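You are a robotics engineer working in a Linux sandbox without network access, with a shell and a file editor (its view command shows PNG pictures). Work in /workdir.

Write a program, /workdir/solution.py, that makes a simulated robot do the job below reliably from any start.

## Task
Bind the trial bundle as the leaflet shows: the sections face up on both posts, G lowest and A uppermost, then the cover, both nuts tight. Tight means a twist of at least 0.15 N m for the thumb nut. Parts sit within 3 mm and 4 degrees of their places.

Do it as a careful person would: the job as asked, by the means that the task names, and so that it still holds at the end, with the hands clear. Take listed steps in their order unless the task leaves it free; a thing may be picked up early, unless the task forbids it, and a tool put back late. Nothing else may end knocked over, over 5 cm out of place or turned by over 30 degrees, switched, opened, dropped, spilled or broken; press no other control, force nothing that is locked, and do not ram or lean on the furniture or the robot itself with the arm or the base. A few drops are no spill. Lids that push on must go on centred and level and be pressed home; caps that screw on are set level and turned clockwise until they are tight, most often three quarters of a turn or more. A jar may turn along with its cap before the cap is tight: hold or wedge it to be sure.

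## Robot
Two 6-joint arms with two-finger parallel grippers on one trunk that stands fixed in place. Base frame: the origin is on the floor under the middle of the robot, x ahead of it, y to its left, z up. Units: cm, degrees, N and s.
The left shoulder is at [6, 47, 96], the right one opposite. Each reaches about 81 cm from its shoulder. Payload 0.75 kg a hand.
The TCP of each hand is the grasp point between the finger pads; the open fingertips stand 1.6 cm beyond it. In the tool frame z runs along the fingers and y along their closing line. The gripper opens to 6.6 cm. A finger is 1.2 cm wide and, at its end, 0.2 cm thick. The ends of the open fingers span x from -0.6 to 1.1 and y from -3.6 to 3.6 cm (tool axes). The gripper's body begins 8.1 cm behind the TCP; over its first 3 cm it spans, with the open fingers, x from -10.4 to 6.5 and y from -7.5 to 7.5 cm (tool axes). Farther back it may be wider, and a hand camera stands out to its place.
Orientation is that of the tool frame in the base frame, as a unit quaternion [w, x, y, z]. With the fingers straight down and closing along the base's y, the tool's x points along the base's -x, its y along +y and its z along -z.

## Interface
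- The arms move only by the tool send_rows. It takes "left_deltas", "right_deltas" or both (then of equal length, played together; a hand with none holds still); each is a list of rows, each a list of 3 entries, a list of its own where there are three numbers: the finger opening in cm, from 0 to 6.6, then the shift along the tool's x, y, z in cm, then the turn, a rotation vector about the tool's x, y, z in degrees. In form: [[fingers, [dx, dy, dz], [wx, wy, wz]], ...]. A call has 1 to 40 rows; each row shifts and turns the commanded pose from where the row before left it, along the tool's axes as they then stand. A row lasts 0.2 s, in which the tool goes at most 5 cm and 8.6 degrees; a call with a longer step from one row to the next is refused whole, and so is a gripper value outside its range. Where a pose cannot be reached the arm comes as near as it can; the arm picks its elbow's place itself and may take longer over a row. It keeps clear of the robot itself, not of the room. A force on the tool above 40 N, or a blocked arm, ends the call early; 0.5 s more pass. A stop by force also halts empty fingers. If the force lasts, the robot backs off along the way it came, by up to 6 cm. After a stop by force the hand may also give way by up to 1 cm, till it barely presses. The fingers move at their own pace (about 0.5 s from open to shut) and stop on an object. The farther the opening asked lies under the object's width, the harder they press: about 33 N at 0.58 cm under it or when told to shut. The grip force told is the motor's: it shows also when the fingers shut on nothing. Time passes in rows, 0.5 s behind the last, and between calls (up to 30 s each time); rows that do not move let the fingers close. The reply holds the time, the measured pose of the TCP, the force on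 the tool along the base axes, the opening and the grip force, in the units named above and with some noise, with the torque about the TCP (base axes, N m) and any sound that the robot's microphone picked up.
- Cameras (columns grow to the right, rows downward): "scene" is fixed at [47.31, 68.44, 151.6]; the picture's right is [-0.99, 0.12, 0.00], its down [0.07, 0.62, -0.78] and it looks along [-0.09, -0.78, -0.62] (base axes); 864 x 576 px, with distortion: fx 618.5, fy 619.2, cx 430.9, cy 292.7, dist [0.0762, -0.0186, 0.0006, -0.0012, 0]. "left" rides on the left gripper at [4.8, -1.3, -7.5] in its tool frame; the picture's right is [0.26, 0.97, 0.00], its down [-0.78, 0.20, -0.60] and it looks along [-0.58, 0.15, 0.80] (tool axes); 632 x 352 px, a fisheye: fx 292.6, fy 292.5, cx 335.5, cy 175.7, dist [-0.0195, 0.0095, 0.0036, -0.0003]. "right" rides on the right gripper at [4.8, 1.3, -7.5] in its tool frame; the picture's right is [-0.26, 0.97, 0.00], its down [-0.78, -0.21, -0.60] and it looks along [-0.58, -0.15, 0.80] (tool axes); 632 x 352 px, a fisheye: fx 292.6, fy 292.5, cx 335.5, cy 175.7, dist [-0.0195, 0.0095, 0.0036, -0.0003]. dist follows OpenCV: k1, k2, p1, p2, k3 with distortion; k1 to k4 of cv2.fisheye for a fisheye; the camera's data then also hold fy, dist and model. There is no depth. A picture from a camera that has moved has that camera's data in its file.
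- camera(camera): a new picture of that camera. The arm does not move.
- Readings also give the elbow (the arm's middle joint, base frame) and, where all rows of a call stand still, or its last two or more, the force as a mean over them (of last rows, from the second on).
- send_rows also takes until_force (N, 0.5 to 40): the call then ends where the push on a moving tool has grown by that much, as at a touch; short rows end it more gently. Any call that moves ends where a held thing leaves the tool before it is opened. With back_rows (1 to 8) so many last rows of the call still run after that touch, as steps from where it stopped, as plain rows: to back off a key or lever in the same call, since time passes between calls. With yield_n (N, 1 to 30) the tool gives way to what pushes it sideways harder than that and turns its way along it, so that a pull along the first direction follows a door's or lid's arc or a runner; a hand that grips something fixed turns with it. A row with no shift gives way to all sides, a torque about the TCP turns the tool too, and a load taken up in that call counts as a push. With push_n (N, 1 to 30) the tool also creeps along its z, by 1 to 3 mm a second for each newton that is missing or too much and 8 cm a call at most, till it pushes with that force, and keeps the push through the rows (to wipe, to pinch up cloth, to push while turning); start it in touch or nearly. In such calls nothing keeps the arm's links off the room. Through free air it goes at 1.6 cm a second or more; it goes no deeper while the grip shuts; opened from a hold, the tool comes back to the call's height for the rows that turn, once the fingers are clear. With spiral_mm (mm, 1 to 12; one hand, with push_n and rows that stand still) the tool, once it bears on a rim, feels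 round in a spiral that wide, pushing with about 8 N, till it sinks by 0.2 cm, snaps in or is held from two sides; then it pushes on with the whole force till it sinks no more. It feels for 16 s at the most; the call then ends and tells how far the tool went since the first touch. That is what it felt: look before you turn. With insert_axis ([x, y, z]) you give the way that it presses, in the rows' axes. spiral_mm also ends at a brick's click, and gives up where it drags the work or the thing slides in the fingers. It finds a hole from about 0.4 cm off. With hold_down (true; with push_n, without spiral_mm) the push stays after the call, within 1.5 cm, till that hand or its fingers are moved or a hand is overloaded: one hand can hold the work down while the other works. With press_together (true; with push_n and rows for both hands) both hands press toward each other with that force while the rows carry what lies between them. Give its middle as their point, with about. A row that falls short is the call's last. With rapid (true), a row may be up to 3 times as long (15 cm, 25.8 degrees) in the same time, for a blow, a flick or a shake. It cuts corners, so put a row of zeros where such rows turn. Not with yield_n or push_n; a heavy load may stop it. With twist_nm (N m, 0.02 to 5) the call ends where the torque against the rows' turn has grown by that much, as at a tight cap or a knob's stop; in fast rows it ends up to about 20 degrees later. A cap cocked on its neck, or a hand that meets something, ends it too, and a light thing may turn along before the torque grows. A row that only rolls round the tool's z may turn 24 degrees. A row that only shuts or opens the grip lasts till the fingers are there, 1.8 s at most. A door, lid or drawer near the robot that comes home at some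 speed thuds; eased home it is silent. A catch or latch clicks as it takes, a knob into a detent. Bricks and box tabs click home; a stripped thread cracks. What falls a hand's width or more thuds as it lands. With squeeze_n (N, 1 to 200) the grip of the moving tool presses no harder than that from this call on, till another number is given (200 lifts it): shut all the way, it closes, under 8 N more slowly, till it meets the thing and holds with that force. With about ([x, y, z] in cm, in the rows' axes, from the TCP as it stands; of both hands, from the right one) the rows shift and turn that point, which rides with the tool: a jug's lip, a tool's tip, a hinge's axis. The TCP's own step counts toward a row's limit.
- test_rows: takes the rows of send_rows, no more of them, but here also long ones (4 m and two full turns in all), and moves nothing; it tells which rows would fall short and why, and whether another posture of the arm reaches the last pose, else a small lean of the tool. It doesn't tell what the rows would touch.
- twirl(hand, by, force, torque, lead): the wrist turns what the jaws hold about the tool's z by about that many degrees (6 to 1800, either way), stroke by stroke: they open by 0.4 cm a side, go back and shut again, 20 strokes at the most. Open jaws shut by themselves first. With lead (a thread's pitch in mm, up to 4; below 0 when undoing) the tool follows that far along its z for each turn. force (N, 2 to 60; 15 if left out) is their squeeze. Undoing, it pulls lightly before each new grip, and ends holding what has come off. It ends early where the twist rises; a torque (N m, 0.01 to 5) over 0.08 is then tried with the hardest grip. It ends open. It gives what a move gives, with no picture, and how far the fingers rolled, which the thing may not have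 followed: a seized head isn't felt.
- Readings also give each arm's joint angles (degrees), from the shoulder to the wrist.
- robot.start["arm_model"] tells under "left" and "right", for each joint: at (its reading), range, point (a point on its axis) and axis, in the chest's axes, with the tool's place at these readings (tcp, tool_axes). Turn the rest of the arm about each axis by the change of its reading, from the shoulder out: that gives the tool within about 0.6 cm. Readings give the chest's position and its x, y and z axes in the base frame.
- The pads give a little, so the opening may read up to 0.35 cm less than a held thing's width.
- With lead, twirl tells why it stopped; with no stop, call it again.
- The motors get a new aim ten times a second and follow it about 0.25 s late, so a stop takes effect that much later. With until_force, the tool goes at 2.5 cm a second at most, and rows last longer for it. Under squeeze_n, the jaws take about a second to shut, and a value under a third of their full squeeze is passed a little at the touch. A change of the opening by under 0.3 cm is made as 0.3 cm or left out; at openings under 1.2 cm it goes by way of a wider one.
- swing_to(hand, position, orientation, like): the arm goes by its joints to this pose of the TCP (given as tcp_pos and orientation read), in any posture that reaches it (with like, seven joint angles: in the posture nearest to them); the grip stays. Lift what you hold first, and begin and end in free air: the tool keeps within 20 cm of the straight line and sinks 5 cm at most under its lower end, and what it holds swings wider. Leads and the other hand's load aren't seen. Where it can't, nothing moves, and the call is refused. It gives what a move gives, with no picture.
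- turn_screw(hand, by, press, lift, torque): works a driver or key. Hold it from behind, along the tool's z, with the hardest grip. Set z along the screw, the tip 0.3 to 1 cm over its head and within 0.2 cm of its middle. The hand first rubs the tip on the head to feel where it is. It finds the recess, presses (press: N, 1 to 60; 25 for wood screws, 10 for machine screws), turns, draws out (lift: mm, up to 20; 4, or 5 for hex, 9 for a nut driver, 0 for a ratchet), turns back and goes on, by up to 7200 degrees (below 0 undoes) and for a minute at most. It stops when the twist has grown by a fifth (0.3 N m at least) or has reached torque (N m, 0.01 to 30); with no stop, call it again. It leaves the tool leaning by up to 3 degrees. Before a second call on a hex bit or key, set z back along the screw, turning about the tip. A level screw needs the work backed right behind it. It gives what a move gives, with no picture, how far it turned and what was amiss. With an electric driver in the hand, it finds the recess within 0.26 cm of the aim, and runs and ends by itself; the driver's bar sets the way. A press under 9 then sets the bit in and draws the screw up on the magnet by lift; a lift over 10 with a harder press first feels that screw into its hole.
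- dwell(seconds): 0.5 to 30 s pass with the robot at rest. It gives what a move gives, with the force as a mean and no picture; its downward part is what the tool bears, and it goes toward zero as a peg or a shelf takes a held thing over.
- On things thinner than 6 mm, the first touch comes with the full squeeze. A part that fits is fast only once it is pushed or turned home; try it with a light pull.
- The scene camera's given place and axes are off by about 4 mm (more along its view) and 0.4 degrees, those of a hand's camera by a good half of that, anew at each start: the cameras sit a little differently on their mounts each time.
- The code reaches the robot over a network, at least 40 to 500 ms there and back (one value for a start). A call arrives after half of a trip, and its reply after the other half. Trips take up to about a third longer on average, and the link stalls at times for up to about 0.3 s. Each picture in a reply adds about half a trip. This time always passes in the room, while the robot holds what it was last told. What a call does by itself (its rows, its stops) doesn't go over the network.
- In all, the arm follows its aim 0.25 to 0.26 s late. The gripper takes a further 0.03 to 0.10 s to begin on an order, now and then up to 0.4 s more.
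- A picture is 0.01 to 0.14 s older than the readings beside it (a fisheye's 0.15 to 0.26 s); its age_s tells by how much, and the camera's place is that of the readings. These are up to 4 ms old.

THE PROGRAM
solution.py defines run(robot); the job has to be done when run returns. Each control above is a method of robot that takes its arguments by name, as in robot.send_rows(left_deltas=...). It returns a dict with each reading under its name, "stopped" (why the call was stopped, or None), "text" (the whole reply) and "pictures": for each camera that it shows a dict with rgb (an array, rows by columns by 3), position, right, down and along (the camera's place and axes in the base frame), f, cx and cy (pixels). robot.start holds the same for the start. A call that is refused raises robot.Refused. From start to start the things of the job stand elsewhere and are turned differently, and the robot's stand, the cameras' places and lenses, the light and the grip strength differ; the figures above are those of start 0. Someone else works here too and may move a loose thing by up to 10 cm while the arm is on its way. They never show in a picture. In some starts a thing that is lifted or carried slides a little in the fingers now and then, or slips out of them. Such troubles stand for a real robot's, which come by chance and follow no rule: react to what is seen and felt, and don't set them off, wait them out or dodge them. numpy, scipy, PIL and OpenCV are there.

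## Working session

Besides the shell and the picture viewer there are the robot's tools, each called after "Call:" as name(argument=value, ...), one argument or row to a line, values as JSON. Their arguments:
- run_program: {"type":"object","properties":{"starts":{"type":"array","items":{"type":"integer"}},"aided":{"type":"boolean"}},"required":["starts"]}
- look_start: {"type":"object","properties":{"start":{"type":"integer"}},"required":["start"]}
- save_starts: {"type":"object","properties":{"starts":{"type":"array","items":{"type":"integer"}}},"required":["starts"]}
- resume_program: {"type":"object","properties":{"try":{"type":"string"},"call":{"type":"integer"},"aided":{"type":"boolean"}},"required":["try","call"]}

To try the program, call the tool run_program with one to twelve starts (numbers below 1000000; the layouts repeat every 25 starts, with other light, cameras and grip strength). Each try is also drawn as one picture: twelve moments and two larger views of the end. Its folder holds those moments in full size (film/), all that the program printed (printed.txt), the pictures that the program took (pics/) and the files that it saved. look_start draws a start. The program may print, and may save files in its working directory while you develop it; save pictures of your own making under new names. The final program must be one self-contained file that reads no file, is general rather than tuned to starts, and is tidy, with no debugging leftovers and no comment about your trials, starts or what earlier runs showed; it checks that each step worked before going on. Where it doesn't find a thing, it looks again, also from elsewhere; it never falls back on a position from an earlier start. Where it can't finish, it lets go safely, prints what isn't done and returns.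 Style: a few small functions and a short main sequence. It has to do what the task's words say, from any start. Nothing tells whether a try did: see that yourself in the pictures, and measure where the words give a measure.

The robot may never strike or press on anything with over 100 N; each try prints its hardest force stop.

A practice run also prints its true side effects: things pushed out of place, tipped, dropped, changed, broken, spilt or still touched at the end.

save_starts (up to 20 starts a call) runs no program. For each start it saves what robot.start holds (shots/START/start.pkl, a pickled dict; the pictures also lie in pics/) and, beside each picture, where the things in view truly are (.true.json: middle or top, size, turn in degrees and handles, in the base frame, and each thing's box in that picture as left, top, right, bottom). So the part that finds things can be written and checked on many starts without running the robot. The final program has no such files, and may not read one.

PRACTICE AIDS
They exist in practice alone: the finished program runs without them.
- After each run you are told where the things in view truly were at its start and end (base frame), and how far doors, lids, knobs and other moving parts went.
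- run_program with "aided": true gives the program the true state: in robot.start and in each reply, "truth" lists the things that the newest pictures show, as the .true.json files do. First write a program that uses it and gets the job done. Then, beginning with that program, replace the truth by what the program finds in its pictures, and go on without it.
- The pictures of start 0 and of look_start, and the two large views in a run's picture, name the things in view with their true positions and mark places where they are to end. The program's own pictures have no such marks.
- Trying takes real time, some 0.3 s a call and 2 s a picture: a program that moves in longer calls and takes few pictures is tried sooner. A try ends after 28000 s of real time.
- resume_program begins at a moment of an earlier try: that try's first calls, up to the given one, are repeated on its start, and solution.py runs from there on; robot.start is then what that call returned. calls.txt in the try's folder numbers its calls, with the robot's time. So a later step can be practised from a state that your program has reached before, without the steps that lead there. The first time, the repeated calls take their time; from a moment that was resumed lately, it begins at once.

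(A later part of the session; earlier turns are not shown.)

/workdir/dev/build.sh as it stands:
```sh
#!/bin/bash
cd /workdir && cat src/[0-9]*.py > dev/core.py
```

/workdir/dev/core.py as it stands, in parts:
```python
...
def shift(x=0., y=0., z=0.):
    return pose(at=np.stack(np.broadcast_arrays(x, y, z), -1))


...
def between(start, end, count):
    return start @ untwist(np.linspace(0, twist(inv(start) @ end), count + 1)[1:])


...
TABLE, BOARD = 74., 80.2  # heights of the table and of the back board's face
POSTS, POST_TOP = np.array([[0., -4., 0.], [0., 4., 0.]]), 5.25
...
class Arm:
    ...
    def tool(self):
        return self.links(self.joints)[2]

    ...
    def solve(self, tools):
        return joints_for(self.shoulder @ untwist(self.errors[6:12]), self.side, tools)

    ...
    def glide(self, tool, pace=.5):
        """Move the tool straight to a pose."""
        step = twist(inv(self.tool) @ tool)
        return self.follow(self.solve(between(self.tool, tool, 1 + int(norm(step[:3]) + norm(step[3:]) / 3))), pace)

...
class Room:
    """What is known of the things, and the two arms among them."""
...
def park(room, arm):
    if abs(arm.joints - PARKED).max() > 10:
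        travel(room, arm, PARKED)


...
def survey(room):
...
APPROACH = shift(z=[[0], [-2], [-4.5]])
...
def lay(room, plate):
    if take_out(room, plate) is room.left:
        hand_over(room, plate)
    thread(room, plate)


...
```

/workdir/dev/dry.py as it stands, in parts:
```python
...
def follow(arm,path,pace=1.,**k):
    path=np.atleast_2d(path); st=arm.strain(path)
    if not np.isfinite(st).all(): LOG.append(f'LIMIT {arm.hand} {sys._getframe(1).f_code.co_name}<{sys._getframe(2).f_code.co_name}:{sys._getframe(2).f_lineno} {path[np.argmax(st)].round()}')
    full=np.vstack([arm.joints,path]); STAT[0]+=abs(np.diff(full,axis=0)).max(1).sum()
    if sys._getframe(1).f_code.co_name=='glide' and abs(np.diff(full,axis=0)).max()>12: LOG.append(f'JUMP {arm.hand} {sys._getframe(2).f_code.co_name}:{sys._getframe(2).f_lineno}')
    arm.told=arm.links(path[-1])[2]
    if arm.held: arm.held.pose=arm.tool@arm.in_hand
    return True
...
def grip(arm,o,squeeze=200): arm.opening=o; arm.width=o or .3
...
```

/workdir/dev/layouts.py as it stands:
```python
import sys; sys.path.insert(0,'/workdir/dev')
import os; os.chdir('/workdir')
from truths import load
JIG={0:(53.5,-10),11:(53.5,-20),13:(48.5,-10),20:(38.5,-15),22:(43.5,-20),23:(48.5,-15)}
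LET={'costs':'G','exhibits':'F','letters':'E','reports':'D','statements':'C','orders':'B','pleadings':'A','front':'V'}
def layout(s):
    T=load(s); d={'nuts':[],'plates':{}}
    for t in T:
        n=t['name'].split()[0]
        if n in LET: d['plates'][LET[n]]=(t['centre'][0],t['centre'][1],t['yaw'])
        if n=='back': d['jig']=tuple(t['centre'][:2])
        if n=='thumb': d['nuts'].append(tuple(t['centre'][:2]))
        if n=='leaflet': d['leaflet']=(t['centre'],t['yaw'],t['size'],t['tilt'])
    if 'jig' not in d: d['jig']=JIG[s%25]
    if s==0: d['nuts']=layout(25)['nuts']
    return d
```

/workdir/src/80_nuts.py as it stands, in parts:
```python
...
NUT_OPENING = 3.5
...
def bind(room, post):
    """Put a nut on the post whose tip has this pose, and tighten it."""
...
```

```bash
cd /workdir && cat src/70_plates.py
```

```text
# ---------------------------------------------------------------- the sections and the cover

FLAT = pose(np.array([Y, Z, X]).T)  # the tool on a plate: fingers toward the holes, pads on its faces
LET_GO = 2.  # the fingers open this much wider than a plate to leave it
APPROACH = shift(z=[[0], [-2], [-4.5]])
HOVER = shift(-6.5, 0, 4)  # over a standing plate and before its face, which the hand's camera then sees


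def on_posts(room, plate, height):
    """A plate's pose with its holes on the posts' axes, so far over their tips. It slopes down to the holes: more
    once they are on, and more where the wrist has to stay over the robot's stand."""
    least = np.interp(room.jig.pose[0, 3], (45, 50), (7, 3))
    middle, pitch = shift(z=plate.thickness / 2), np.interp(height, (-1.2, -.4), (min(9.4, 4 + 2.6 / plate.thickness), least))
    return room.jig.pose @ shift(z=POST_TOP + height) @ middle @ turn(y=pitch) @ middle


def way_out(room, plate, tools):
    """For each grasp: two poses by which the opened fingers, as a ramp, let the tab edge down and leave it."""
    slope = tools[:, 1, 2] / tools[:, 0, 2]
    rim = shift(plate.front, tools[:, 1, 3] - slope * (tools[:, 0, 3] - plate.front), room.height + 2)
    ramp = turn(z=np.degrees(np.arctan(slope))) @ turn(y=40) @ shift(.3, 0, (plate.thickness + LET_GO) / 2)
    return room.jig.pose @ rim @ ramp @ FLAT @ turn(z=180 * (tools[:, 2, 1] < 0)) @ shift(z=[[0], [-6]])


def grasps(room, plate):
    """Poses of the tool on the plate's tab edge, and for each what it costs the right arm to lay the plate by it."""
    offset, slant, flip = (cases := grid(spread(9, 1.5), spread(60, 10), (0, 180)))[abs(cases @ [4, 1, 0]) <= 50].T
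    tools = shift(plate.front + 1.3, offset, -plate.thickness / 2) @ turn(z=slant) @ FLAT @ turn(z=flip)
    poses = np.r_[[on_posts(room, plate, height) @ tools for height in (3, -1.2)], way_out(room, plate, tools)]
    joints = room.right.solve(poses)
    clear = gaps(room.right, joints, [room.table, room.stand, *(sorter.hull() for sorter in room.sorters)], 2.7)
    clear = clear.min(-1).reshape(len(poses), -1).min(0)
    costs = 3 * room.right.strain(joints).max(0) + abs(offset) / 3 + abs(slant) / 40 + (2.5 - clear).clip(0)
    return tools, np.where(clear > .7, costs, np.inf)


def extractions(room, arm, plate, tools):
    """For each grasp: the plate's pose once that arm has drawn it out of its sorter, and what that costs."""
    slide, swing = grid(spread(15, 3), spread(30, 10)).T
    ends = plate.pose @ shift(-17.5 - 11 * abs(np.sin(np.radians(swing))), slide) @ turn(z=swing)
    costs = arm.strain(arm.solve(ends[:, None] @ tools)) + (abs(slide) / 10 + abs(swing) / 15)[:, None]
    joints = arm.solve(plate.pose @ np.array([[np.eye(4)], [shift(-5.5)], [HOVER]]) @ tools)
    others = [other for sorter in room.sorters for other in (sorter, *sorter.plates) if other is not plate]
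    clear = gaps(arm, joints[0], [room.table, room.stand, *others], 3.4).min(-1) > .4
    return ends[costs.argmin(0)], np.where(clear, costs.min(0) + arm.strain(joints).max(0), np.inf)


def hands_apart(arm, tool, tools):
    """How far a hand at each of these poses, or on its way there, stays from one that holds at the given pose."""
    first = Body(LINKS[2] + [Solid(finger) for finger in arm.fingers(3)], tool)
    second = np.concatenate([solid.points for solid in LINKS[2] + [Solid(finger) for finger in arm.fingers(4)]])
    return distances(place(tools @ APPROACH, second), [first])[..., 0].min(0)


def plan_pick(room, plate):
    """Which arm takes the plate out, by which grasp and to where. The right one lays it, after a handover if need be."""
    tools, laying = grasps(room, plate)
    ends, costs = extractions(room, room.right, plate, tools)
    if np.min(costs + laying) < np.min(laying) + 3:
        best = np.argmin(costs + laying)
        return room.right, tools[best], ends[best]
    ends, costs = extractions(room, room.left, plate, tools)
    for i in np.flatnonzero(np.isfinite(costs)):
        apart = hands_apart(room.left, tools[i], tools[np.isfinite(laying)]) > 2
        costs[i] += abs(tools[i, 1, 3]) / 6 + laying[np.isfinite(laying)][apart].min(initial=np.inf)
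    if np.isinf(costs.min()):
        raise Unfinished(f"no arm can bring {plate.name} to the posts")
    return room.left, tools[costs.argmin()], ends[costs.argmin()]


def refind(room, sorter):
    """Look at a sorter from the front, wherever it has gone."""
    tried = []
    for _ in range(3):
        if matched(fit_sorter(front_view(room, sorter, 42, tried, 8), sorter, 11), 50):
            return
    raise Unfinished("a sorter is no longer in sight")


def clasp(arm, plate):
    """Shut the fingers on a plate; tell whether they hold one of its thickness."""
    arm.grip(0)
    if -.25 < arm.width - plate.thickness < .15 and arm.width > EMPTY:
        arm.held, arm.in_hand = plate, inv(arm.tool) @ plate.pose
    return arm.held is plate


def see_standing(view, sorter, plate):
    """Find a plate that has shifted in its slot."""
    others, foot = [sorter, *(other for other in sorter.plates if other is not plate)], plate.pose
    motions = about(foot, (0, -.8), spread(5, .5), spread(1, .5), [0], spread(12, 3), spread(9, 4.5))
    plate.pose = search(view, [plate], motions, others, .4)[0] @ foot
    met = fit(view, [plate], {plate: within(.7, 3)}, others)
    print("standing", plate.name, met[0], twist(inv(foot) @ plate.pose))
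    if not matched(met, 40):
        plate.pose = foot
    return matched(met, 40)


def take_out(room, plate):
    """Draw a plate out of its sorter; give the arm that holds it."""
    sorter, shifted = next(sorter for sorter in room.sorters if plate in sorter.plates), False
    for attempt in range(6):
        arm, tool, end = plan_pick(room, plate)
        end, before = inv(plate.pose) @ end, plate.pose
        park(room, room.other(arm))
        arm.grip(6.6)
        travel(room, arm, arm.solve(plate.pose @ HOVER @ tool))
        view = arm.look()
        found = shifted and see_standing(view, sorter, plate)
        if not found:
            met = fit_sorter(view, sorter, 1)
            print("hover", plate.name, arm.hand, met.ravel(), twist(inv(before) @ plate.pose))
            found = matched(met, 30) or (attempt and met[:, 1].sum() < 60)
        if not found:
            refind(room, sorter)
            shifted = attempt > 0
            continue
        start, shifted = plate.pose, True
        arm.grip(3.4)
        arm.glide(start @ shift(-5.5) @ tool)
        arm.settle(start @ tool, .25, (start @ tool)[:3, 2])
        with suppress(Dropped):
            if clasp(arm, plate):
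                arm.glide(start @ shift(-5.5) @ tool, .35)
                arm.glide(start @ end @ tool, .5)
                sorter.plates.remove(plate)
                return arm
        plate.pose = start
        arm.grip(3.4)
        arm.glide(shift(z=6) @ arm.tool)
    raise Unfinished(f"{plate.name} can't be taken")


def see_held(view, arm, others, limit):
    """Find in a picture how a plate lies between the pads, up to so many cm from what is believed."""
    plate, tool = arm.held, arm.tool
    pads = place(inv(arm.in_hand), .5 * Z)
    plate.pose = tool @ arm.in_hand @ shift(z=pads[2] + plate.thickness / 2)
    view.adapt(plate, others)
    if limit > 1:
        motions = about(plate.pose @ shift(*pads), *[spread(limit, .5)] * 2, [0], [0], spread(8, 4), spread(5 * limit, 2.5))
        plate.pose = search(view, [plate], motions, others)[0] @ plate.pose
    met = fit(view, [plate], {plate: within((1, 1, .12), (2, 4, 4), pads)}, others)
    print("held", plate.name, met[0], twist(inv(tool @ arm.in_hand) @ plate.pose))
    if matched(met, 50):
        arm.in_hand = inv(tool) @ plate.pose
    plate.pose = tool @ arm.in_hand
    return matched(met, 50)


def taking_grasps(room, plate):
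    """The few best grasps that the left hand leaves free for the right one, and their costs."""
    tools, costs = grasps(room, plate)
    costs[hands_apart(room.left, inv(room.left.in_hand), tools) < 1.3] = np.inf
    best = np.argsort(costs)[:8]
    return tools[best], costs[best]


def meeting(room, plate):
    """A posture of the left arm that offers its plate where the right one can take it."""
    left, right, random = room.left, room.right, np.random.default_rng(0)
    tools, costs = taking_grasps(room, plate)
    x, y, z, yaw, swing, lean = random.uniform([22, -22, 104, -180, -50, -20], [48, 22, 120, 180, 50, 20], (8000, 6)).T
    poses = shift(x, y, z) @ turn(z=yaw) @ UPRIGHT @ turn(z=swing) @ turn(y=lean) @ shift(-plate.front)
    giving, which = left.solve(poses @ inv(left.in_hand)), random.integers(4, size=len(poses))
    taking = right.solve(poses @ tools[which] @ APPROACH)
    costs = (costs[which] + 2 * left.strain(giving) + right.strain(taking).sum(0) + abs(lean) / 60
             + norm(giving - left.joints, axis=1) / 200 + abs(taking[0, :, 3]) / 300)
    for i in np.argsort(costs)[:min(200, np.isfinite(costs).sum())]:
        giver = [Body(solids, frame) for solids, frame in zip(LINKS, left.links(giving[i]))]
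        if gaps(left, giving[i], room.obstacles(left)).min() > 2 and gaps(right, taking[:, i], giver, 4).min() > 1.3:
            return giving[i]
    raise Unfinished(f"no place to hand {plate.name} over")


def hand_over(room, plate):
    left, right, tried = room.left, room.right, []
    travel(room, left, meeting(room, plate))
    right.grip(6.6)
    for _ in range(3):
        tried.append(viewpoint(room, right, [plate], 24, tried, screens=left.bodies()))
        travel(room, right, tried[-1])
        if see_held(right.look(), left, left.bodies(), 3):
            break
    else:
        raise Unfinished(f"{plate.name} is not in the left hand")
    tools, costs = taking_grasps(room, plate)
    joints = right.solve(plate.pose @ tools @ APPROACH)
    clear = gaps(right, joints, left.bodies(), 4).reshape(len(joints), len(tools), -1).min((0, 2)) > .8
    costs = np.where(clear, costs + 2 * right.strain(joints).max(0), np.inf)
    if np.isinf(costs.min()):
        raise Unfinished(f"the right hand can't get at {plate.name}")
    tool = plate.pose @ tools[costs.argmin()]
    right.grip(4)
    travel(room, right, joints[-1, costs.argmin()])
    right.settle(tool, .2, tool[:3, 2])
    if not clasp(right, plate):
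        raise Unfinished(f"the right hand missed {plate.name}")
    left.held = None
    left.grip(3)
    left.glide(left.tool @ shift(z=-7))
    left.grip(6.6)
    park(room, left)


def watch_posts(room, plate):
    """Bring the left camera to where it sees the jig and a plate over the posts; give its picture, registered."""
    left, right, tried = room.left, room.right, []
    ghost = copy(plate)
    ghost.pose = on_posts(room, plate, 1)
    hand = [Body(solids, frame) for solids, frame in zip(LINKS, right.links(right.solve(ghost.pose @ inv(right.in_hand))))]
    waiting = [*right.bodies(), plate]
    left.grip(6.6)
    for _ in range(3):
        tried.append(viewpoint(room, left, [ghost, room.posts, room.stack[-1]], 16, tried, [ghost, *hand], 4, hand + waiting, cone=53))
        travel(room, left, tried[-1])
        view = left.look()
        if register(room, view, 3, waiting):
            left.calibrate(view)
            return view
    raise Unfinished("the left camera doesn't find the jig")


def look_again(arm, first):
    """A new picture from a camera that hasn't been moved since the first one was registered."""
    view = arm.look()
    view.pose = first.pose @ inv(arm.camera(first.read, arm.errors)) @ view.pose
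    return view


def thread(room, plate):
    """Guide the plate's holes onto the posts by sight, lower it and leave it there."""
    arm = room.right
    travel(room, arm, arm.solve(shift(-4, -6) @ on_posts(room, plate, 16) @ inv(arm.in_hand)))
    first = watch_posts(room, plate)

    def holes(limit):
        if not see_held(look_again(room.left, first), arm, arm.bodies(), limit):
            raise Unfinished(f"{plate.name} is not in the right hand")
        found = place(inv(room.jig.pose) @ plate.pose, POSTS - plate.thickness * Z) - POSTS - POST_TOP * Z
        print("holes", found.ravel())
        return found

    def tool_at(height, x=0., y=0.):
        return shift(x, y) @ on_posts(room, plate, height) @ inv(arm.in_hand)

    travel(room, arm, arm.solve(tool_at(2, -1.5)))
    holes(3)
    for attempt in range(6):
        for _ in range(3):
            arm.settle(tool_at(.5), .08, point=arm.in_hand[:3, 3])
            if norm(holes(1)[:, :2], axis=1).max() < .14:
                break
        sweep = min(.1 * attempt, .3)
        path = [tool_at(.3 - i / 20, sweep * np.cos(i * np.pi / 4), sweep * np.sin(i * np.pi / 4)) for i in range(17)]
        arm.follow(arm.solve(np.array([*path, tool_at(-1.2)])), .06)
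        height = holes(1)[:, 2]
        if height.max() < -.55:
            break
        sight = first.pose[:3, 3] - place(room.jig.pose, POST_TOP * Z)
        first.pose = shift(*-sight * height.max().clip(-.2, .4) / sight[2]) @ first.pose
    else:
        raise Unfinished(f"{plate.name} doesn't go onto the posts")
    arm.held = None
    arm.grip(plate.thickness + LET_GO)
    for tool in way_out(room, plate, inv(arm.in_hand)[None])[:, 0]:
        arm.glide(tool, .4)
    if not lies_flat(room, plate, first):
        press_down(room, plate)
        if not lies_flat(room, plate, first):
            raise Unfinished(f"{plate.name} doesn't lie flat on the posts")
    room.stack.append(plate)


def lies_flat(room, plate, first):
    plate.pose = rest = room.jig.pose @ shift(z=room.height + plate.thickness)
    met = fit(look_again(room.left, first), [plate], {plate: within((.3, .3, .5), 2)}, room.right.bodies())
    miss, plate.pose = twist(inv(rest) @ plate.pose), rest
    print("lies", met[0], miss)
    return matched(met, 50, .4) and norm(miss[:2]) < .6 and miss[2] < .4


def press_down(room, plate):
    """Push a plate that hangs on the posts down with the shut fingertips."""
    arm, spot = room.right, plate.pose @ shift(-4.5)
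    tools = spot @ pinch(*grid(np.arange(0, 360, 15), spread(40, 10)).T)
    tool = tools[np.argmin(effort(arm, arm.solve(tools)) + tools[:, 2, 2] + 9 * (room_around(room, tools) < 1))]
    away = arm.joints
    travel(room, arm, arm.solve(shift(0, 0, POST_TOP + 2 - room.height) @ tool))
    arm.grip(0)
    arm.follow(arm.solve(between(arm.tool, shift(z=-.8) @ tool, 4)), .15, until_force=15)
    arm.glide(shift(0, 0, POST_TOP + 2 - room.height) @ tool)
    travel(room, arm, away)


def lay(room, plate):
    if take_out(room, plate) is room.left:
        hand_over(room, plate)
    thread(room, plate)
```

```bash
cd /workdir && cat src/80_nuts.py
```

```text
# ---------------------------------------------------------------- the nuts

NUT_OPENING = 3.5
TIGHT = .15  # N m
RUN_DOWN = 1950  # a nut turns freely by at least so many degrees before it meets the cover
LOOKOUTS = [[(-20, -14), (-19, 0), (-20, 14)], [(-14, -16), (-6, -16), (1, -16)], [(-14, 16), (-6, 16), (1, 16)],
            [(-16, -8), (-16, 0), (-16, 8)], [(-28, -12), (-28, 0), (-28, 12)], [(-25, -25), (-10, -25)], [(-25, 25), (-10, 25)]]


def pinch(yaw, tilt, roll=0.):
    """The tool on a standing nut, turned about the nut's axis and leaning, with its tips just off the ground."""
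    lean = np.radians(tilt)
    height = .35 + .55 * np.cos(lean) + .7 * abs(np.sin(lean)) + abs(roll) / 36
    return shift(z=height) @ turn(z=yaw) @ turn(x=roll) @ turn(y=180 + tilt) @ shift(z=-1.05)


def effort(arm, joints):
    """A cost for fine work, which a stretched arm does badly."""
    return arm.strain(joints) + ((52 - joints[..., 2]) / 14).clip(0) ** 2


def room_around(room, tools):
    """How far the right hand at these poses stays from all but the ground under its fingertips."""
    arm = room.right
    joints = arm.solve(tools).reshape(-1, 6)
    bundle, others = room.bundle(), [body for body in room.obstacles(arm) if body is not room.table and body.pose is not room.jig.pose]
    hand = np.concatenate([solid.points for solid in LINKS[2] + [Solid(finger) for finger in arm.fingers(NUT_OPENING)]])
    upper = place(tools.reshape(-1, 4, 4), hand[hand[:, 2] < -2])
    return np.minimum(gaps(arm, joints, others, NUT_OPENING).min(-1), distances(upper, [room.table, bundle]).min(-1)).reshape(tools.shape[:-2])


def spot_nuts(room, view):
    """Nuts at the places, on the table or on the cover, where the picture shows small brass discs."""
    xs, ys = np.arange(-38, 9, .25), spread(42, .25)
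    feet = grid(xs, ys, [TABLE - BOARD])
    feet[(abs(feet[:, 0] + 6.2) < 7.7) & (abs(feet[:, 1]) < 10.8), 2] = room.height
    feet = place(room.jig.pose, feet).reshape(len(xs), len(ys), 3)
    points = feet + .8 * Z
    sight = unit(points - view.pose[:3, 3])
    side = unit(np.cross(Z, sight))
    ways = [np.cos(angle) * side + np.sin(angle) * np.cross(sight, side) for angle in np.radians(np.arange(0, 360, 45))]
    brass = ((view.tint[..., 1] - 1.2 * view.tint[..., 0] - .25) / .2).clip(0, 1)
    inside, around = (np.mean([sample(brass, view.project(points + radius * way)) for way in ways], axis=0) for radius in (.6, 1.7))
    score = cv2.GaussianBlur(inside - 1.3 * around, (0, 0), 1)
    peaks = np.flatnonzero((score == cv2.dilate(score, np.ones((13, 13)))) & (score > .45))
    peaks = peaks[np.argsort(-score.flat[peaks])]
    feet, points, sight = (each.reshape(-1, 3)[peaks] for each in (feet, points, sight))
    screens = [room.bundle(), *room.sorters, *room.surroundings(room.right)]
    shown = view.sees(points, screens) & view.clear(points + 5 * sight, room.bound) if len(peaks) else []
    print("spots", score.flat[peaks][shown], feet[shown].ravel())
    return [Nut(shift(*foot)) for foot in feet[shown]]


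def see_nut(room, view, nut, doubt, motions=(np.eye(4),)):
    """Fit a nut to a picture, starting after each of these motions, of which the first is the likeliest.
    Tell whether the best fit is good."""
    tries, screens = [Nut(motion @ nut.pose) for motion in motions], [room.bundle(), room.stand, *room.sorters]
    mets = [fit(view, [each], {each: doubt}, screens, (8, 6, 4, 3, 2, 2))[0] for each in tries]
    best = np.argmax([2 * found - shown - 5 * (i > 0) for i, (found, shown) in enumerate(mets)])
    print("nut", best, mets[best], tries[best].pose[:3, 3], tries[best].pose[:3, 2])
    if matched(mets[best], 16, .55):
        nut.pose = tries[best].pose
    return matched(mets[best], 16, .55)


def nuts_in(room, view):
    """The loose nuts that a picture shows."""
    nearby = shift(*grid((0, -.3, .3), (0, -.3, .3)).T)
    return [nut for nut in spot_nuts(room, view)[:4] if see_nut(room, view, nut, within((.6, .6, .15), .5), nearby)]


def find_nut(room):
    arm, tried = room.right, []
    arm.grip(6.6)
    for spots in LOOKOUTS * 2:
        ghosts = [Nut(room.jig.pose @ shift(x, y, TABLE - BOARD)) for x, y in spots]
        screens = [room.bundle(), room.stand, *room.sorters]
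        tried.append(viewpoint(room, arm, ghosts, 24, tried, screens=screens, cone=50))
        travel(room, arm, tried[-1])
        view = arm.look()
        if register(room, exact := copy(view), 3, room.bound):
            arm.calibrate(view := exact)
        if nuts := nuts_in(room, view):
            return nuts[0]
    raise Unfinished("a nut is not found")


def placings(room, tools, frame):
    """For each way of holding a nut: the best turn at which to bring it to that frame, and what this costs."""
    frames = frame @ turn(z=np.arange(0, 360, 15))
    joints = room.right.solve(frames[:, None] @ tools)
    costs = effort(room.right, joints) + abs(joints[..., 5]) / 300
    return frames[costs.argmin(0)], costs.min(0)


def plan_pinch(room, nut, post):
    """The pose of the tool on a loose nut that leaves most room and, if it can, also suits the post."""
    random = np.random.default_rng(0)
    cases = random.uniform([0, -50, -20], [360, 50, 20], (2500, 3)) * np.c_[np.ones((2500, 2)), random.random(2500) ** 4]
    for scale in 6, 3, 1.5, .7, 0:
        tools = pinch(*cases.T)
        poses = nut.pose @ tools @ APPROACH
        clear = room_around(room, poses).min(0)
        costs = (effort(room.right, room.right.solve(poses)).max(0) + 2 * (1.8 - clear).clip(0) ** 2 - 20 * clear.clip(None, 0)
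                 + abs(cases[:, 2]) / 8 + abs(cases[:, 1]) / 60 + placings(room, tools, post)[1].clip(0, 1.5))
        best = np.argsort(costs)[:30]
        cases = np.r_[cases[best], cases[best].repeat(10, 0) + random.normal(0, scale, (300, 3))].clip([-99, -52, -22], [460, 52, 22])
    print("pinch", cases[0], clear[best[0]], costs[best[0]], room.right.solve(poses[0, best[0]]))
    if np.isinf(costs.min()) or clear[best[0]] < -.7:
        raise Unfinished("the right hand can't get at a nut")
    return tools[best[0]]


def squared(tool, nut):
    """How a nut lies in the hand once the pads have centred it and squared it up."""
    seen = inv(tool) @ nut.pose @ shift(z=.85)
    return shift(seen[0, 3], 0, seen[2, 3]) @ turn(y=np.degrees(np.arctan2(seen[0, 2], seen[2, 2]))) @ shift(z=-.85)


def pick_nut(room, nut, post):
    """Take a nut up, from its last known place if there is one; give the pose of the tool on it."""
    arm = room.right
    for _ in range(8):
        nut = nut or find_nut(room)
        tool, aimed = plan_pinch(room, nut, post), nut.pose[:3, 3]
        travel(room, arm, arm.solve(nut.pose @ tool @ APPROACH[-1, 0]))
        arm.grip(NUT_OPENING)
        nut = min(nuts_in(room, arm.look()), key=lambda seen: norm(seen.pose[:3, 3] - aimed), default=None)
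        if not nut or norm(nut.pose[:3, 3] - aimed) > 1.5:
            continue
        nut.pose = shift(*nut.pose[:3, 3])
        arm.settle(nut.pose @ tool, .2, (nut.pose @ tool)[:3, 2])
        arm.grip(0)
        print("grip", arm.width, twist(inv(nut.pose @ tool) @ arm.tool))
        if abs(arm.width - 2 * NUT_RADIUS) < .4:
            arm.held, arm.in_hand = nut, squared(arm.tool, nut)
        else:
            arm.grip(NUT_OPENING)
        with suppress(Dropped):
            arm.glide(shift(z=.5) @ arm.tool @ APPROACH[-1, 0], .4)
        if arm.held:
            return tool
    raise Unfinished("a nut can't be taken up")


def see_held_nut(room, view):
    arm, doubt = room.right, within((.15, .1, .15), (2, 6, .1), .85 * Z)
    slips = about(arm.tool @ shift(z=1.05), (0, -.35, .35), [0], (0, -.35, .35), [0], (0, -12, 12, -24, 24), [0])
    if not see_nut(room, view, arm.held, doubt, slips):
        return False
    arm.in_hand = inv(arm.tool) @ arm.held.pose
    return True


def release_nut(arm):
    arm.held = None
    arm.grip(NUT_OPENING)
    arm.glide(arm.tool @ APPROACH[-1, 0])


def rest_nut(room):
    """Stand the held nut on the cover, to take it anew from there."""
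    arm, nut = room.right, room.right.held
    frame = placings(room, inv(arm.in_hand)[None], room.jig.pose @ shift(-8, 0, room.height))[0][0]
    travel(room, arm, arm.solve(shift(z=3) @ frame @ inv(arm.in_hand)))
    see_held_nut(room, arm.look())
    arm.settle(shift(z=.3) @ frame @ inv(arm.in_hand), .4, point=arm.in_hand[:3, 3])
    arm.glide(shift(z=frame[2, 3] - .1 - nut.pose[2, 3]) @ arm.tool, .07)
    release_nut(arm)
    return Nut(shift(*frame[:3, 3]))


def sight_post(room, view, post, others):
    """Where a post's tip is for the right arm, from a picture of its own camera."""
    tries = []
    for start in shift(*grid((0, -.6, .6), (0, -.6, .6)).T):
        moved, cover, posts = copy(view), copy(room.stack[-1]), copy(room.posts)
        moved.pose = start @ view.pose
        free = {moved: within(.5, 1, place(inv(view.pose), post[:3, 3])), cover: within((.1, .1, .03), .3), posts: within((.1, .1, .01), .2)}
        met = fit(moved, [cover, posts, room.jig], free, [*others, *room.bound], (14, 14, 10, 8, 6, 4, 3, 2))
        seen = place(view.pose @ inv(moved.pose) @ posts.pose @ inv(room.posts.pose), post[:3, 3])
        tries.append(((1, 3, 0) @ met @ (2, -1), seen, met))
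        if matched(met[0], 40, .65) and matched(met[1], 10, .75):
            break
    _, seen, met = max(tries, key=lambda entry: entry[0])
    print("post", len(tries), met.ravel(), seen - post[:3, 3])
    return seen


def seat_nut(room, post):
    """Put the held nut on a post by sight and let go of it; tell whether it went on."""
    arm, nut = room.right, room.right.held
    frame = placings(room, inv(arm.in_hand)[None], post)[0][0]
    aside = unit((frame @ inv(arm.in_hand))[:3, 0] * [-1, -1, 0])
    travel(room, arm, arm.solve(shift(z=4) @ frame @ inv(arm.in_hand)))
    for attempt in range(3):
        arm.glide(shift(*(aside + Z)) @ frame @ inv(arm.in_hand))
        view = arm.look()
        if not see_held_nut(room, view) or (attempt and nut.pose[2, 2] < np.cos(np.radians(7))):
            break
        tip = sight_post(room, view, post, [nut])
        arm.settle(pose(frame[:3, :3], tip + .45 * Z) @ inv(arm.in_hand), .07, point=arm.in_hand[:3, 3])
        arm.glide(shift(z=tip[2] - .8 - nut.pose[2, 3]) @ arm.tool, .07)
        seen = see_held_nut(room, arm.look())
        off = nut.pose[:3, 3] - tip
        print("seat", off)
        if seen and off[2] < -.4 and norm(off[:2]) < .35:
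            release_nut(arm)
            return True
        arm.glide(shift(z=2) @ arm.tool, .2)
    return False


def plan_strokes(room, foot):
    """The tool's poses on a nut, 5 degrees apart, in the longest clockwise stroke that needs little lean."""
    arm, yaws, best = room.right, np.arange(720, 0, -5), (0,)
    for tilt in np.arange(0, -45, -4):
        tools = foot @ pinch(yaws, tilt)
        good = (effort(arm, arm.solve(tools)) < .5) & (room_around(room, tools) > 1.2)
        for run in np.split(np.arange(len(yaws)), np.flatnonzero(np.diff(good)) + 1):
            if good[run[0]] and min(len(run), 60) + tilt / 5 > best[0]:
                best = min(len(run), 60) + tilt / 5, pinch(yaws[run[:60]], tilt)
                plan = tilt, yaws[run[:60]][[0, -1]]
    if not best[0]:
        raise Unfinished("the right hand can't turn a nut on its post")
    print("strokes", *plan)
    return best[1]


def stroke(arm, tools, careful_from):
    """Turn the gripped nut through these poses; from the given one on in short steps, till it is well tight or the
    pads slip. Give how many poses were passed, the greatest twist felt, and whether the pads slipped."""
    done, felt, narrowest, across = 0, 0, arm.width, (inv(tools[0]) @ arm.tool)[0, 3]
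    while done < len(tools) - 1:
        path = tools[done + 1:max(done + 3, careful_from) + 1]
        went, done = arm.follow(arm.solve(path)), done + len(path)
        felt = max(felt, now := arm.reply["right_torque"] @ arm.told[:3, 2] / arm.told[2, 2])
        drift, narrowest = (inv(tools[done]) @ arm.tool)[0, 3] - across, min(narrowest, arm.width)
        slipped = not went or abs(drift) > .55 or arm.width > narrowest + .08 or arm.width < 1.8
        LOG.append(f"{5 * done}:{now:.2f}/{drift:.1f}/{arm.width}")
        if slipped or felt > well_tight(tools[0]):
            break
    return done, felt, slipped


def well_tight(tool):
    """The twist to be felt on a tight nut: more with a leaning tool, which also feels other loads."""
    return 2 * TIGHT + .25 * norm(tool[:2, 2])


LOG = []


def screw_down(room, post):
    """Turn a nut clockwise, stroke by stroke, till it is well tight or the hardest grip can do no more.
    Tell whether it sat on its post."""
    arm, foot, nut = room.right, shift(z=room.height - POST_TOP) @ post, Nut(shift(z=-.65) @ post)
    tools = plan_strokes(room, foot)
    travel(room, arm, arm.solve(shift(z=4) @ foot @ tools[0]))
    arm.glide(shift(z=2) @ foot @ tools[0])
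    if not see_nut(room, arm.look(), nut, within(.4, .5), shift(*grid((0, -.4, .4), (0, -.4, .4)).T)):
        return False
    tools, turned, slips = shift(*nut.pose[:2, 3], nut.pose[2, 3] - .45) @ tools, 0, 0
    while turned < 2 * RUN_DOWN:
        arm.settle(tools[0], .25)
        arm.grip(0)
        if abs(arm.width - 2 * NUT_RADIUS) > .4:
            break
        done, felt, slipped = stroke(arm, tools, 0 if slips else (RUN_DOWN - turned) // 5)
        turned, slips = turned + 5 * done, slips + (slipped and felt > TIGHT)
        print("stroke", turned, *LOG, "SLIP" * bool(slipped))
        LOG.clear()
        arm.grip(NUT_OPENING)
        if slips > 1 or (felt > well_tight(tools[0]) and turned > RUN_DOWN):
            room.bound.append(Nut(foot))
            release_nut(arm)
            return True
        arm.follow(arm.solve(shift(z=1.5) @ tools[done::-1]))
    release_nut(arm)
    return False


def bind(room, post):
    """Put a nut on the post whose tip has this pose, and tighten it."""
    nut = None
    for _ in range(8):
        try:
            tool = pick_nut(room, nut, post)
            handy = abs(tool[2, 1]) < .07 and tool[2, 2] < -.85 and placings(room, tool[None], post)[1][0] < 1.5
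            if not ((nut or handy) and seat_nut(room, post)):
                nut = rest_nut(room)
            elif screw_down(room, post):
                return
            else:
                nut = None
        except Dropped:
            nut = None
    raise Unfinished("a nut is not tight")
```

```bash
cd /workdir && sed -i 's/(score > .45))/(score > .35))/' src/80_nuts.py && cat > src/90_main.py <<'EOF'
# ---------------------------------------------------------------- the job

def let_go(room, arm):
    """Lower what the hand still holds till it rests on something, and draw the hand back."""
    with suppress(Unfinished):
        if arm.held:
            arm.follow(arm.solve(between(arm.tool, shift(z=TABLE - arm.tool[2, 3]) @ arm.tool, 12)), .15, until_force=12)
    arm.held = None
    if arm.opening < NUT_OPENING:
        arm.grip(NUT_OPENING)
        arm.glide(arm.tool @ APPROACH[-1, 0])
    with suppress(Unfinished):
        park(room, arm)


def run(robot):
    room = Room(robot)
    try:
        survey(room)
        for plate in room.plates:
            lay(room, plate)
        park(room, room.left)
        for post in POSTS:
            bind(room, room.jig.pose @ shift(*post + POST_TOP * Z))
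        print("The bundle is bound.")
    except (Unfinished, robot.Refused) as reason:
        left_over = [plate.name for plate in room.plates if plate not in room.stack] + ["a nut"] * (2 - len(room.bound))
        print(f"Stopped, as {reason}. Not in place: {', '.join(left_over)}.")
    for arm in room.right, room.left:
        with suppress(robot.Refused):
            let_go(room, arm)
EOF
dev/build.sh && cat dev/dry.py | head -80; cat dev/d2.py
```

```text
"""kinematic dry run with ideal perception: finds planning failures"""
import os; os.environ['OMP_NUM_THREADS']=os.environ['OPENBLAS_NUM_THREADS']='1'
from t3 import *
import traceback
LOG=[]
def follow(arm,path,pace=1.,**k):
    path=np.atleast_2d(path); st=arm.strain(path)
    if not np.isfinite(st).all(): LOG.append(f'LIMIT {arm.hand} {sys._getframe(1).f_code.co_name}<{sys._getframe(2).f_code.co_name}:{sys._getframe(2).f_lineno} {path[np.argmax(st)].round()}')
    full=np.vstack([arm.joints,path]); STAT[0]+=abs(np.diff(full,axis=0)).max(1).sum()
    if sys._getframe(1).f_code.co_name=='glide' and abs(np.diff(full,axis=0)).max()>12: LOG.append(f'JUMP {arm.hand} {sys._getframe(2).f_code.co_name}:{sys._getframe(2).f_lineno}')
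    arm.told=arm.links(path[-1])[2]
    if arm.held: arm.held.pose=arm.tool@arm.in_hand
    return True
STAT=[0]
def grip(arm,o,squeeze=200): arm.opening=o; arm.width=o or .3
def clasp(arm,plate): arm.width=plate.thickness; arm.opening=0; arm.held,arm.in_hand=plate,inv(arm.tool)@plate.pose; return True
def look(arm):
    v=arm.view(arm.robot.start); v.pose=arm.tool@arm.mount; v.read=arm.joints; v.scatter=np.eye(6); return v
core.Arm.follow=follow; core.Arm.settle=lambda a,t,*r,**k:follow(a,[a.solve(t)]); core.Arm.grip=grip; core.Arm.look=look; core.Arm.resume=lambda a:None; core.Arm.calibrate=lambda a,v:a.sightings.append(0)
core.clasp=clasp; core.register=lambda *a:True; core.see_held=lambda *a:True
core.fit=lambda view,shown,*a,**k:np.full((len(shown),2),99)
core.fit_sorter=lambda v,s,l:np.full((len(s.plates),2),99)
core.print=lambda *a,**k:None
_route=core.route
def route(arm,goal,obs,margin):
    if margin<3: LOG.append(f"margin {margin} "+"<".join(f.name for f in traceback.extract_stack()[::-1][2:6]))
    return _route(arm,goal,obs,margin)
core.route=route
_w=core.watch_posts
def w(room,p):
    v=_w(room,p); e=place(inv(room.jig.pose),v.pose[:3,3])-5.25*Z
    if p.name[-1] in "GCr": LOG.append(f"{e.round()} {norm(e):.0f}")
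    return v
core.watch_posts=w
def dry(s,what):
    room=setup(s); true=room.sorters; frames={x:x.pose for x in true}; jig=room.jig.pose; room.sorters=[]; room.unseen=Room(room.robot).unseen; nuts,room.nuts=room.nuts,[]
    for a in(room.left,room.right): a.take_in(room.robot.start)
    def fj(r): r.put_jig(jig); return True
    core.find_jig=fj
    def spot(v,c,pl):
        x=min(true,key=lambda x:norm(x.pose[:3,3]-c)); x.move(np.eye(4)); return x
    core.spot_sorter=spot
    LOG.clear(); STAT[0]=0; t=time.time(); at='survey'
    try:
        core.survey(room)
        for p in room.plates: at=p.name; core.lay(room,p)
    except Unfinished as e: LOG.append(f'!! {at}: {e} '+'<'.join(f.name for f in traceback.extract_tb(e.__traceback__)[::-1][:4]))
    print(s,f'{time.time()-t:.0f}s travel {STAT[0]:.0f}',*LOG,sep=' | ',flush=True)
if __name__=='__main__':
    for s in eval(sys.argv[1]): dry(s,0)
import sys; sys.path.insert(0,'/workdir/dev')
from core import *
import core, pickle, glob
from cam import loadpic
from mont import mont
np.set_printoptions(precision=2,suppress=True,linewidth=200)
def overlay(view,shown,others=(),scale=2,reach=2,crop=None,wire=(),gamma=1):
    im=cv2.resize(view.lens['rgb'][:,:,::-1],None,fx=scale,fy=scale,interpolation=cv2.INTER_CUBIC)
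    if gamma!=1: im=(255*(im/255)**gamma).astype(np.uint8)
    for b in shown:
        pts,n,miss,w=crossings(view,b,[*shown,*others],reach)
        if not len(pts): continue
        px=view.project(pts)
        for p,nn,m,ww in zip(px,n,miss,w):
            c=(0,255,0) if ww>0 and abs(m)<1.2 else (0,0,255)
            cv2.circle(im,tuple(np.round(((p+.5)*scale-.5)*16).astype(int)),14,c,-1,cv2.LINE_AA,4)
    for b in wire:
        for s in b.solids:
            px=(view.project(place(b.pose,s.points))+.5)*scale-.5
            cv2.polylines(im,[cv2.convexHull(px.astype(np.int32))],True,(255,255,0),1)
    if crop is not None:
        c=((view.project(np.array([crop[0]]))[0])*scale).astype(int); h=crop[1]
        im=cv2.copyMakeBorder(im,h,h,h,h,0); c=np.clip(c,0,np.array(im.shape[1::-1])-2*h); im=im[c[1]:c[1]+2*h,c[0]:c[0]+2*h]
    return im
class Fake:
    def __init__(s,n): s.start=pickle.load(open(f'/workdir/shots/{n}/start.pkl','rb'))
```

```bash
cd /workdir/dev && (timeout 550 python dry.py '[12,9]' & timeout 550 python dry.py '[20,18]'; wait) 2>&1 | cut -c1-400
```

```text
20 | 32s travel 7231 | [ 8. 19. 26.] 33 | [ 7. 17. 19.] 27 | margin 1.5 route<travel<thread<lay | [ 7. 18. 15.] 25
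12 | 34s travel 7431 | [ 8. 19. 26.] 33 | [ 7. 17. 19.] 27 | margin 1.5 route<travel<thread<lay | [ 7. 18. 15.] 25
9 | 5s travel 1168 | !! section G: no arm can bring section G to the posts plan_pick<take_out<lay<dry
18 | 35s travel 6921 | [-15.  21.  18.] 31 | margin 1.5 route<travel<thread<lay | margin 1.5 route<travel<thread<lay | margin 1.5 route<travel<thread<lay | [-14.  22.  16.] 31 | [-17.  21.  17.] 32
```

```bash
cd /workdir/dev && (timeout 570 python dry.py '[0,1,2,3,4,5,6,7,8,10,11]' > /tmp/dry1.txt 2>&1 & timeout 570 python dry.py '[13,14,15,16,17,19,21,22,23,24]' > /tmp/dry2.txt 2>&1; wait) ; cat /tmp/dry1.txt /tmp/dry2.txt | sed 's/margin 1.5 route<travel<thread<lay/m/g' | cut -c1-260; cat t3.py | head -40
```

```text
0 | 11s travel 2482 | [-21.  18.  21.] 35 | m | !! section E: no arm can bring section E to the posts plan_pick<take_out<lay<dry
1 | 23s travel 6933 | [-16.  23.  21.] 35 | [-19.  16.  17.] 30 | m | [-18.  20.  17.] 32
2 | 24s travel 6952 | [-16.  20.  22.] 34 | [-19.  16.  17.] 30 | m | [-18.  20.  17.] 32
3 | 30s travel 7039 | [-15.  21.  18.] 31 | [-17.  20.  17.] 31 | [-17.  18.  18.] 30
4 | 16s travel 2644 | [-18.  22.  20.] 34 | m | m | !! section E: no arm can bring section E to the posts plan_pick<take_out<lay<dry
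5 | 25s travel 6821 | [-16.  23.  21.] 35 | [-19.  16.  17.] 30 | m | [-18.  20.  17.] 32
6 | 19s travel 6808 | [-16.  23.  21.] 35 | [-19.  16.  17.] 30 | [-18.  20.  17.] 32
7 | 27s travel 6828 | [-17.  23.  20.] 35 | [-14.  22.  16.] 31 | m | m | [-18.  20.  17.] 32
8 | 25s travel 6809 | [-15.  21.  18.] 31 | [-17.  20.  17.] 31 | [-17.  21.  17.] 32
10 | 33s travel 7100 | [-18.  22.  20.] 34 | m | m | [ 5. 20. 16.] 26 | m | [-18.  20.  17.] 32
11 | 11s travel 2544 | [-16.  20.  22.] 34 | !! section E: no arm can bring section E to the posts plan_pick<take_out<lay<dry
13 | 23s travel 7349 | [-18.  22.  20.] 34 | [ 5. 18. 16.] 24 | [ 6. 19. 15.] 25
14 | 28s travel 7048 | [-15.  21.  18.] 31 | m | m | [-14.  22.  16.] 31 | [-18.  20.  17.] 32
15 | 26s travel 6901 | [-18.  22.  20.] 34 | [ 7. 17. 19.] 27 | [ 6. 19. 15.] 25
16 | 26s travel 6759 | [-18.  22.  20.] 34 | [ 5. 20. 16.] 26 | [-18.  20.  17.] 32
17 | 34s travel 7243 | [ 7. 22. 26.] 35 | m | [-17.  20.  17.] 31 | m | m | [-18.  20.  17.] 32
19 | 22s travel 6987 | [-16.  20.  22.] 34 | [-19.  16.  17.] 30 | [-18.  20.  17.] 32
21 | 9s travel 2594 | [-18.  22.  20.] 34 | !! section E: no arm can bring section E to the posts plan_pick<take_out<lay<dry
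22 | 33s travel 7208 | [-18.  22.  20.] 34 | m | m | [ 5. 20. 16.] 26 | m | [-18.  20.  17.] 32
23 | 4s travel 1181 | !! section G: no arm can bring section G to the posts plan_pick<take_out<lay<dry
24 | 38s travel 7135 | [-15.  21.  18.] 31 | m | m | m | [ 5. 20. 16.] 26 | m | [-18.  20.  17.] 32
from d2 import *
from layouts import layout
import time
def setup(s):
    r=Fake(s); room=Room(r); L=layout(s); room.put_jig(shift(L['jig'][0]+6.2,L['jig'][1],BOARD)); room.unseen=[]
    by={('V' if p.name=='cover' else p.name[-1]):p for p in room.plates}
    for ks in('EAGC','VDBF'):
        c=np.mean([L['plates'][k] for k in ks],0); room.sorters.append(Sorter(shift(c[0],c[1],74)@turn(z=L['plates'][ks[0]][2]),[by[k] for k in ks]))
    for n in L['nuts']:
        b=Round(np.zeros((1,3)),NUT_RADIUS,0,NUT_HEIGHT); b.pose=shift(*n,TABLE); room.nuts=getattr(room,"nuts",[])+[Nut(b.pose)]
    for a in(room.left,room.right): a.told=a.links(np.array([0,-35,95,0,100,0.]))[2]
    return room
def sa(plate,tool): return f"({tool[1,3]:.1f},{np.degrees(np.arctan2(tool[1,2],tool[0,2])):.0f}{'f' if tool[2,1]<0 else ''})"
if __name__=='__main__':
  for s in range(25):
    room=setup(s); out=[]; t=time.time()
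    for p in room.plates:
        so=[x for x in room.sorters if p in x.slots][0]
        try:
            arm,tool,end=plan_pick(room,p); o=arm.hand[0]+sa(p,tool); del so.slots[p]
            if arm is room.left:
                arm.held=p; arm.in_hand=inv(tool); arm.told=end@tool; p.pose=end; q=meeting(room,p); tools,costs=taking_grasps(room,p); tool=tools[costs.argmin()]; o+=sa(p,tool); arm.held=None; arm.told=arm.links(np.array([0,-35,95,0,100,0.]))[2]
        except Unfinished as e: o='!!'+str(e); so.slots.pop(p,0); room.left.held=None
        out.append(o); room.stack.append(p)
    print(s,round(time.time()-t),' '.join(out))
```

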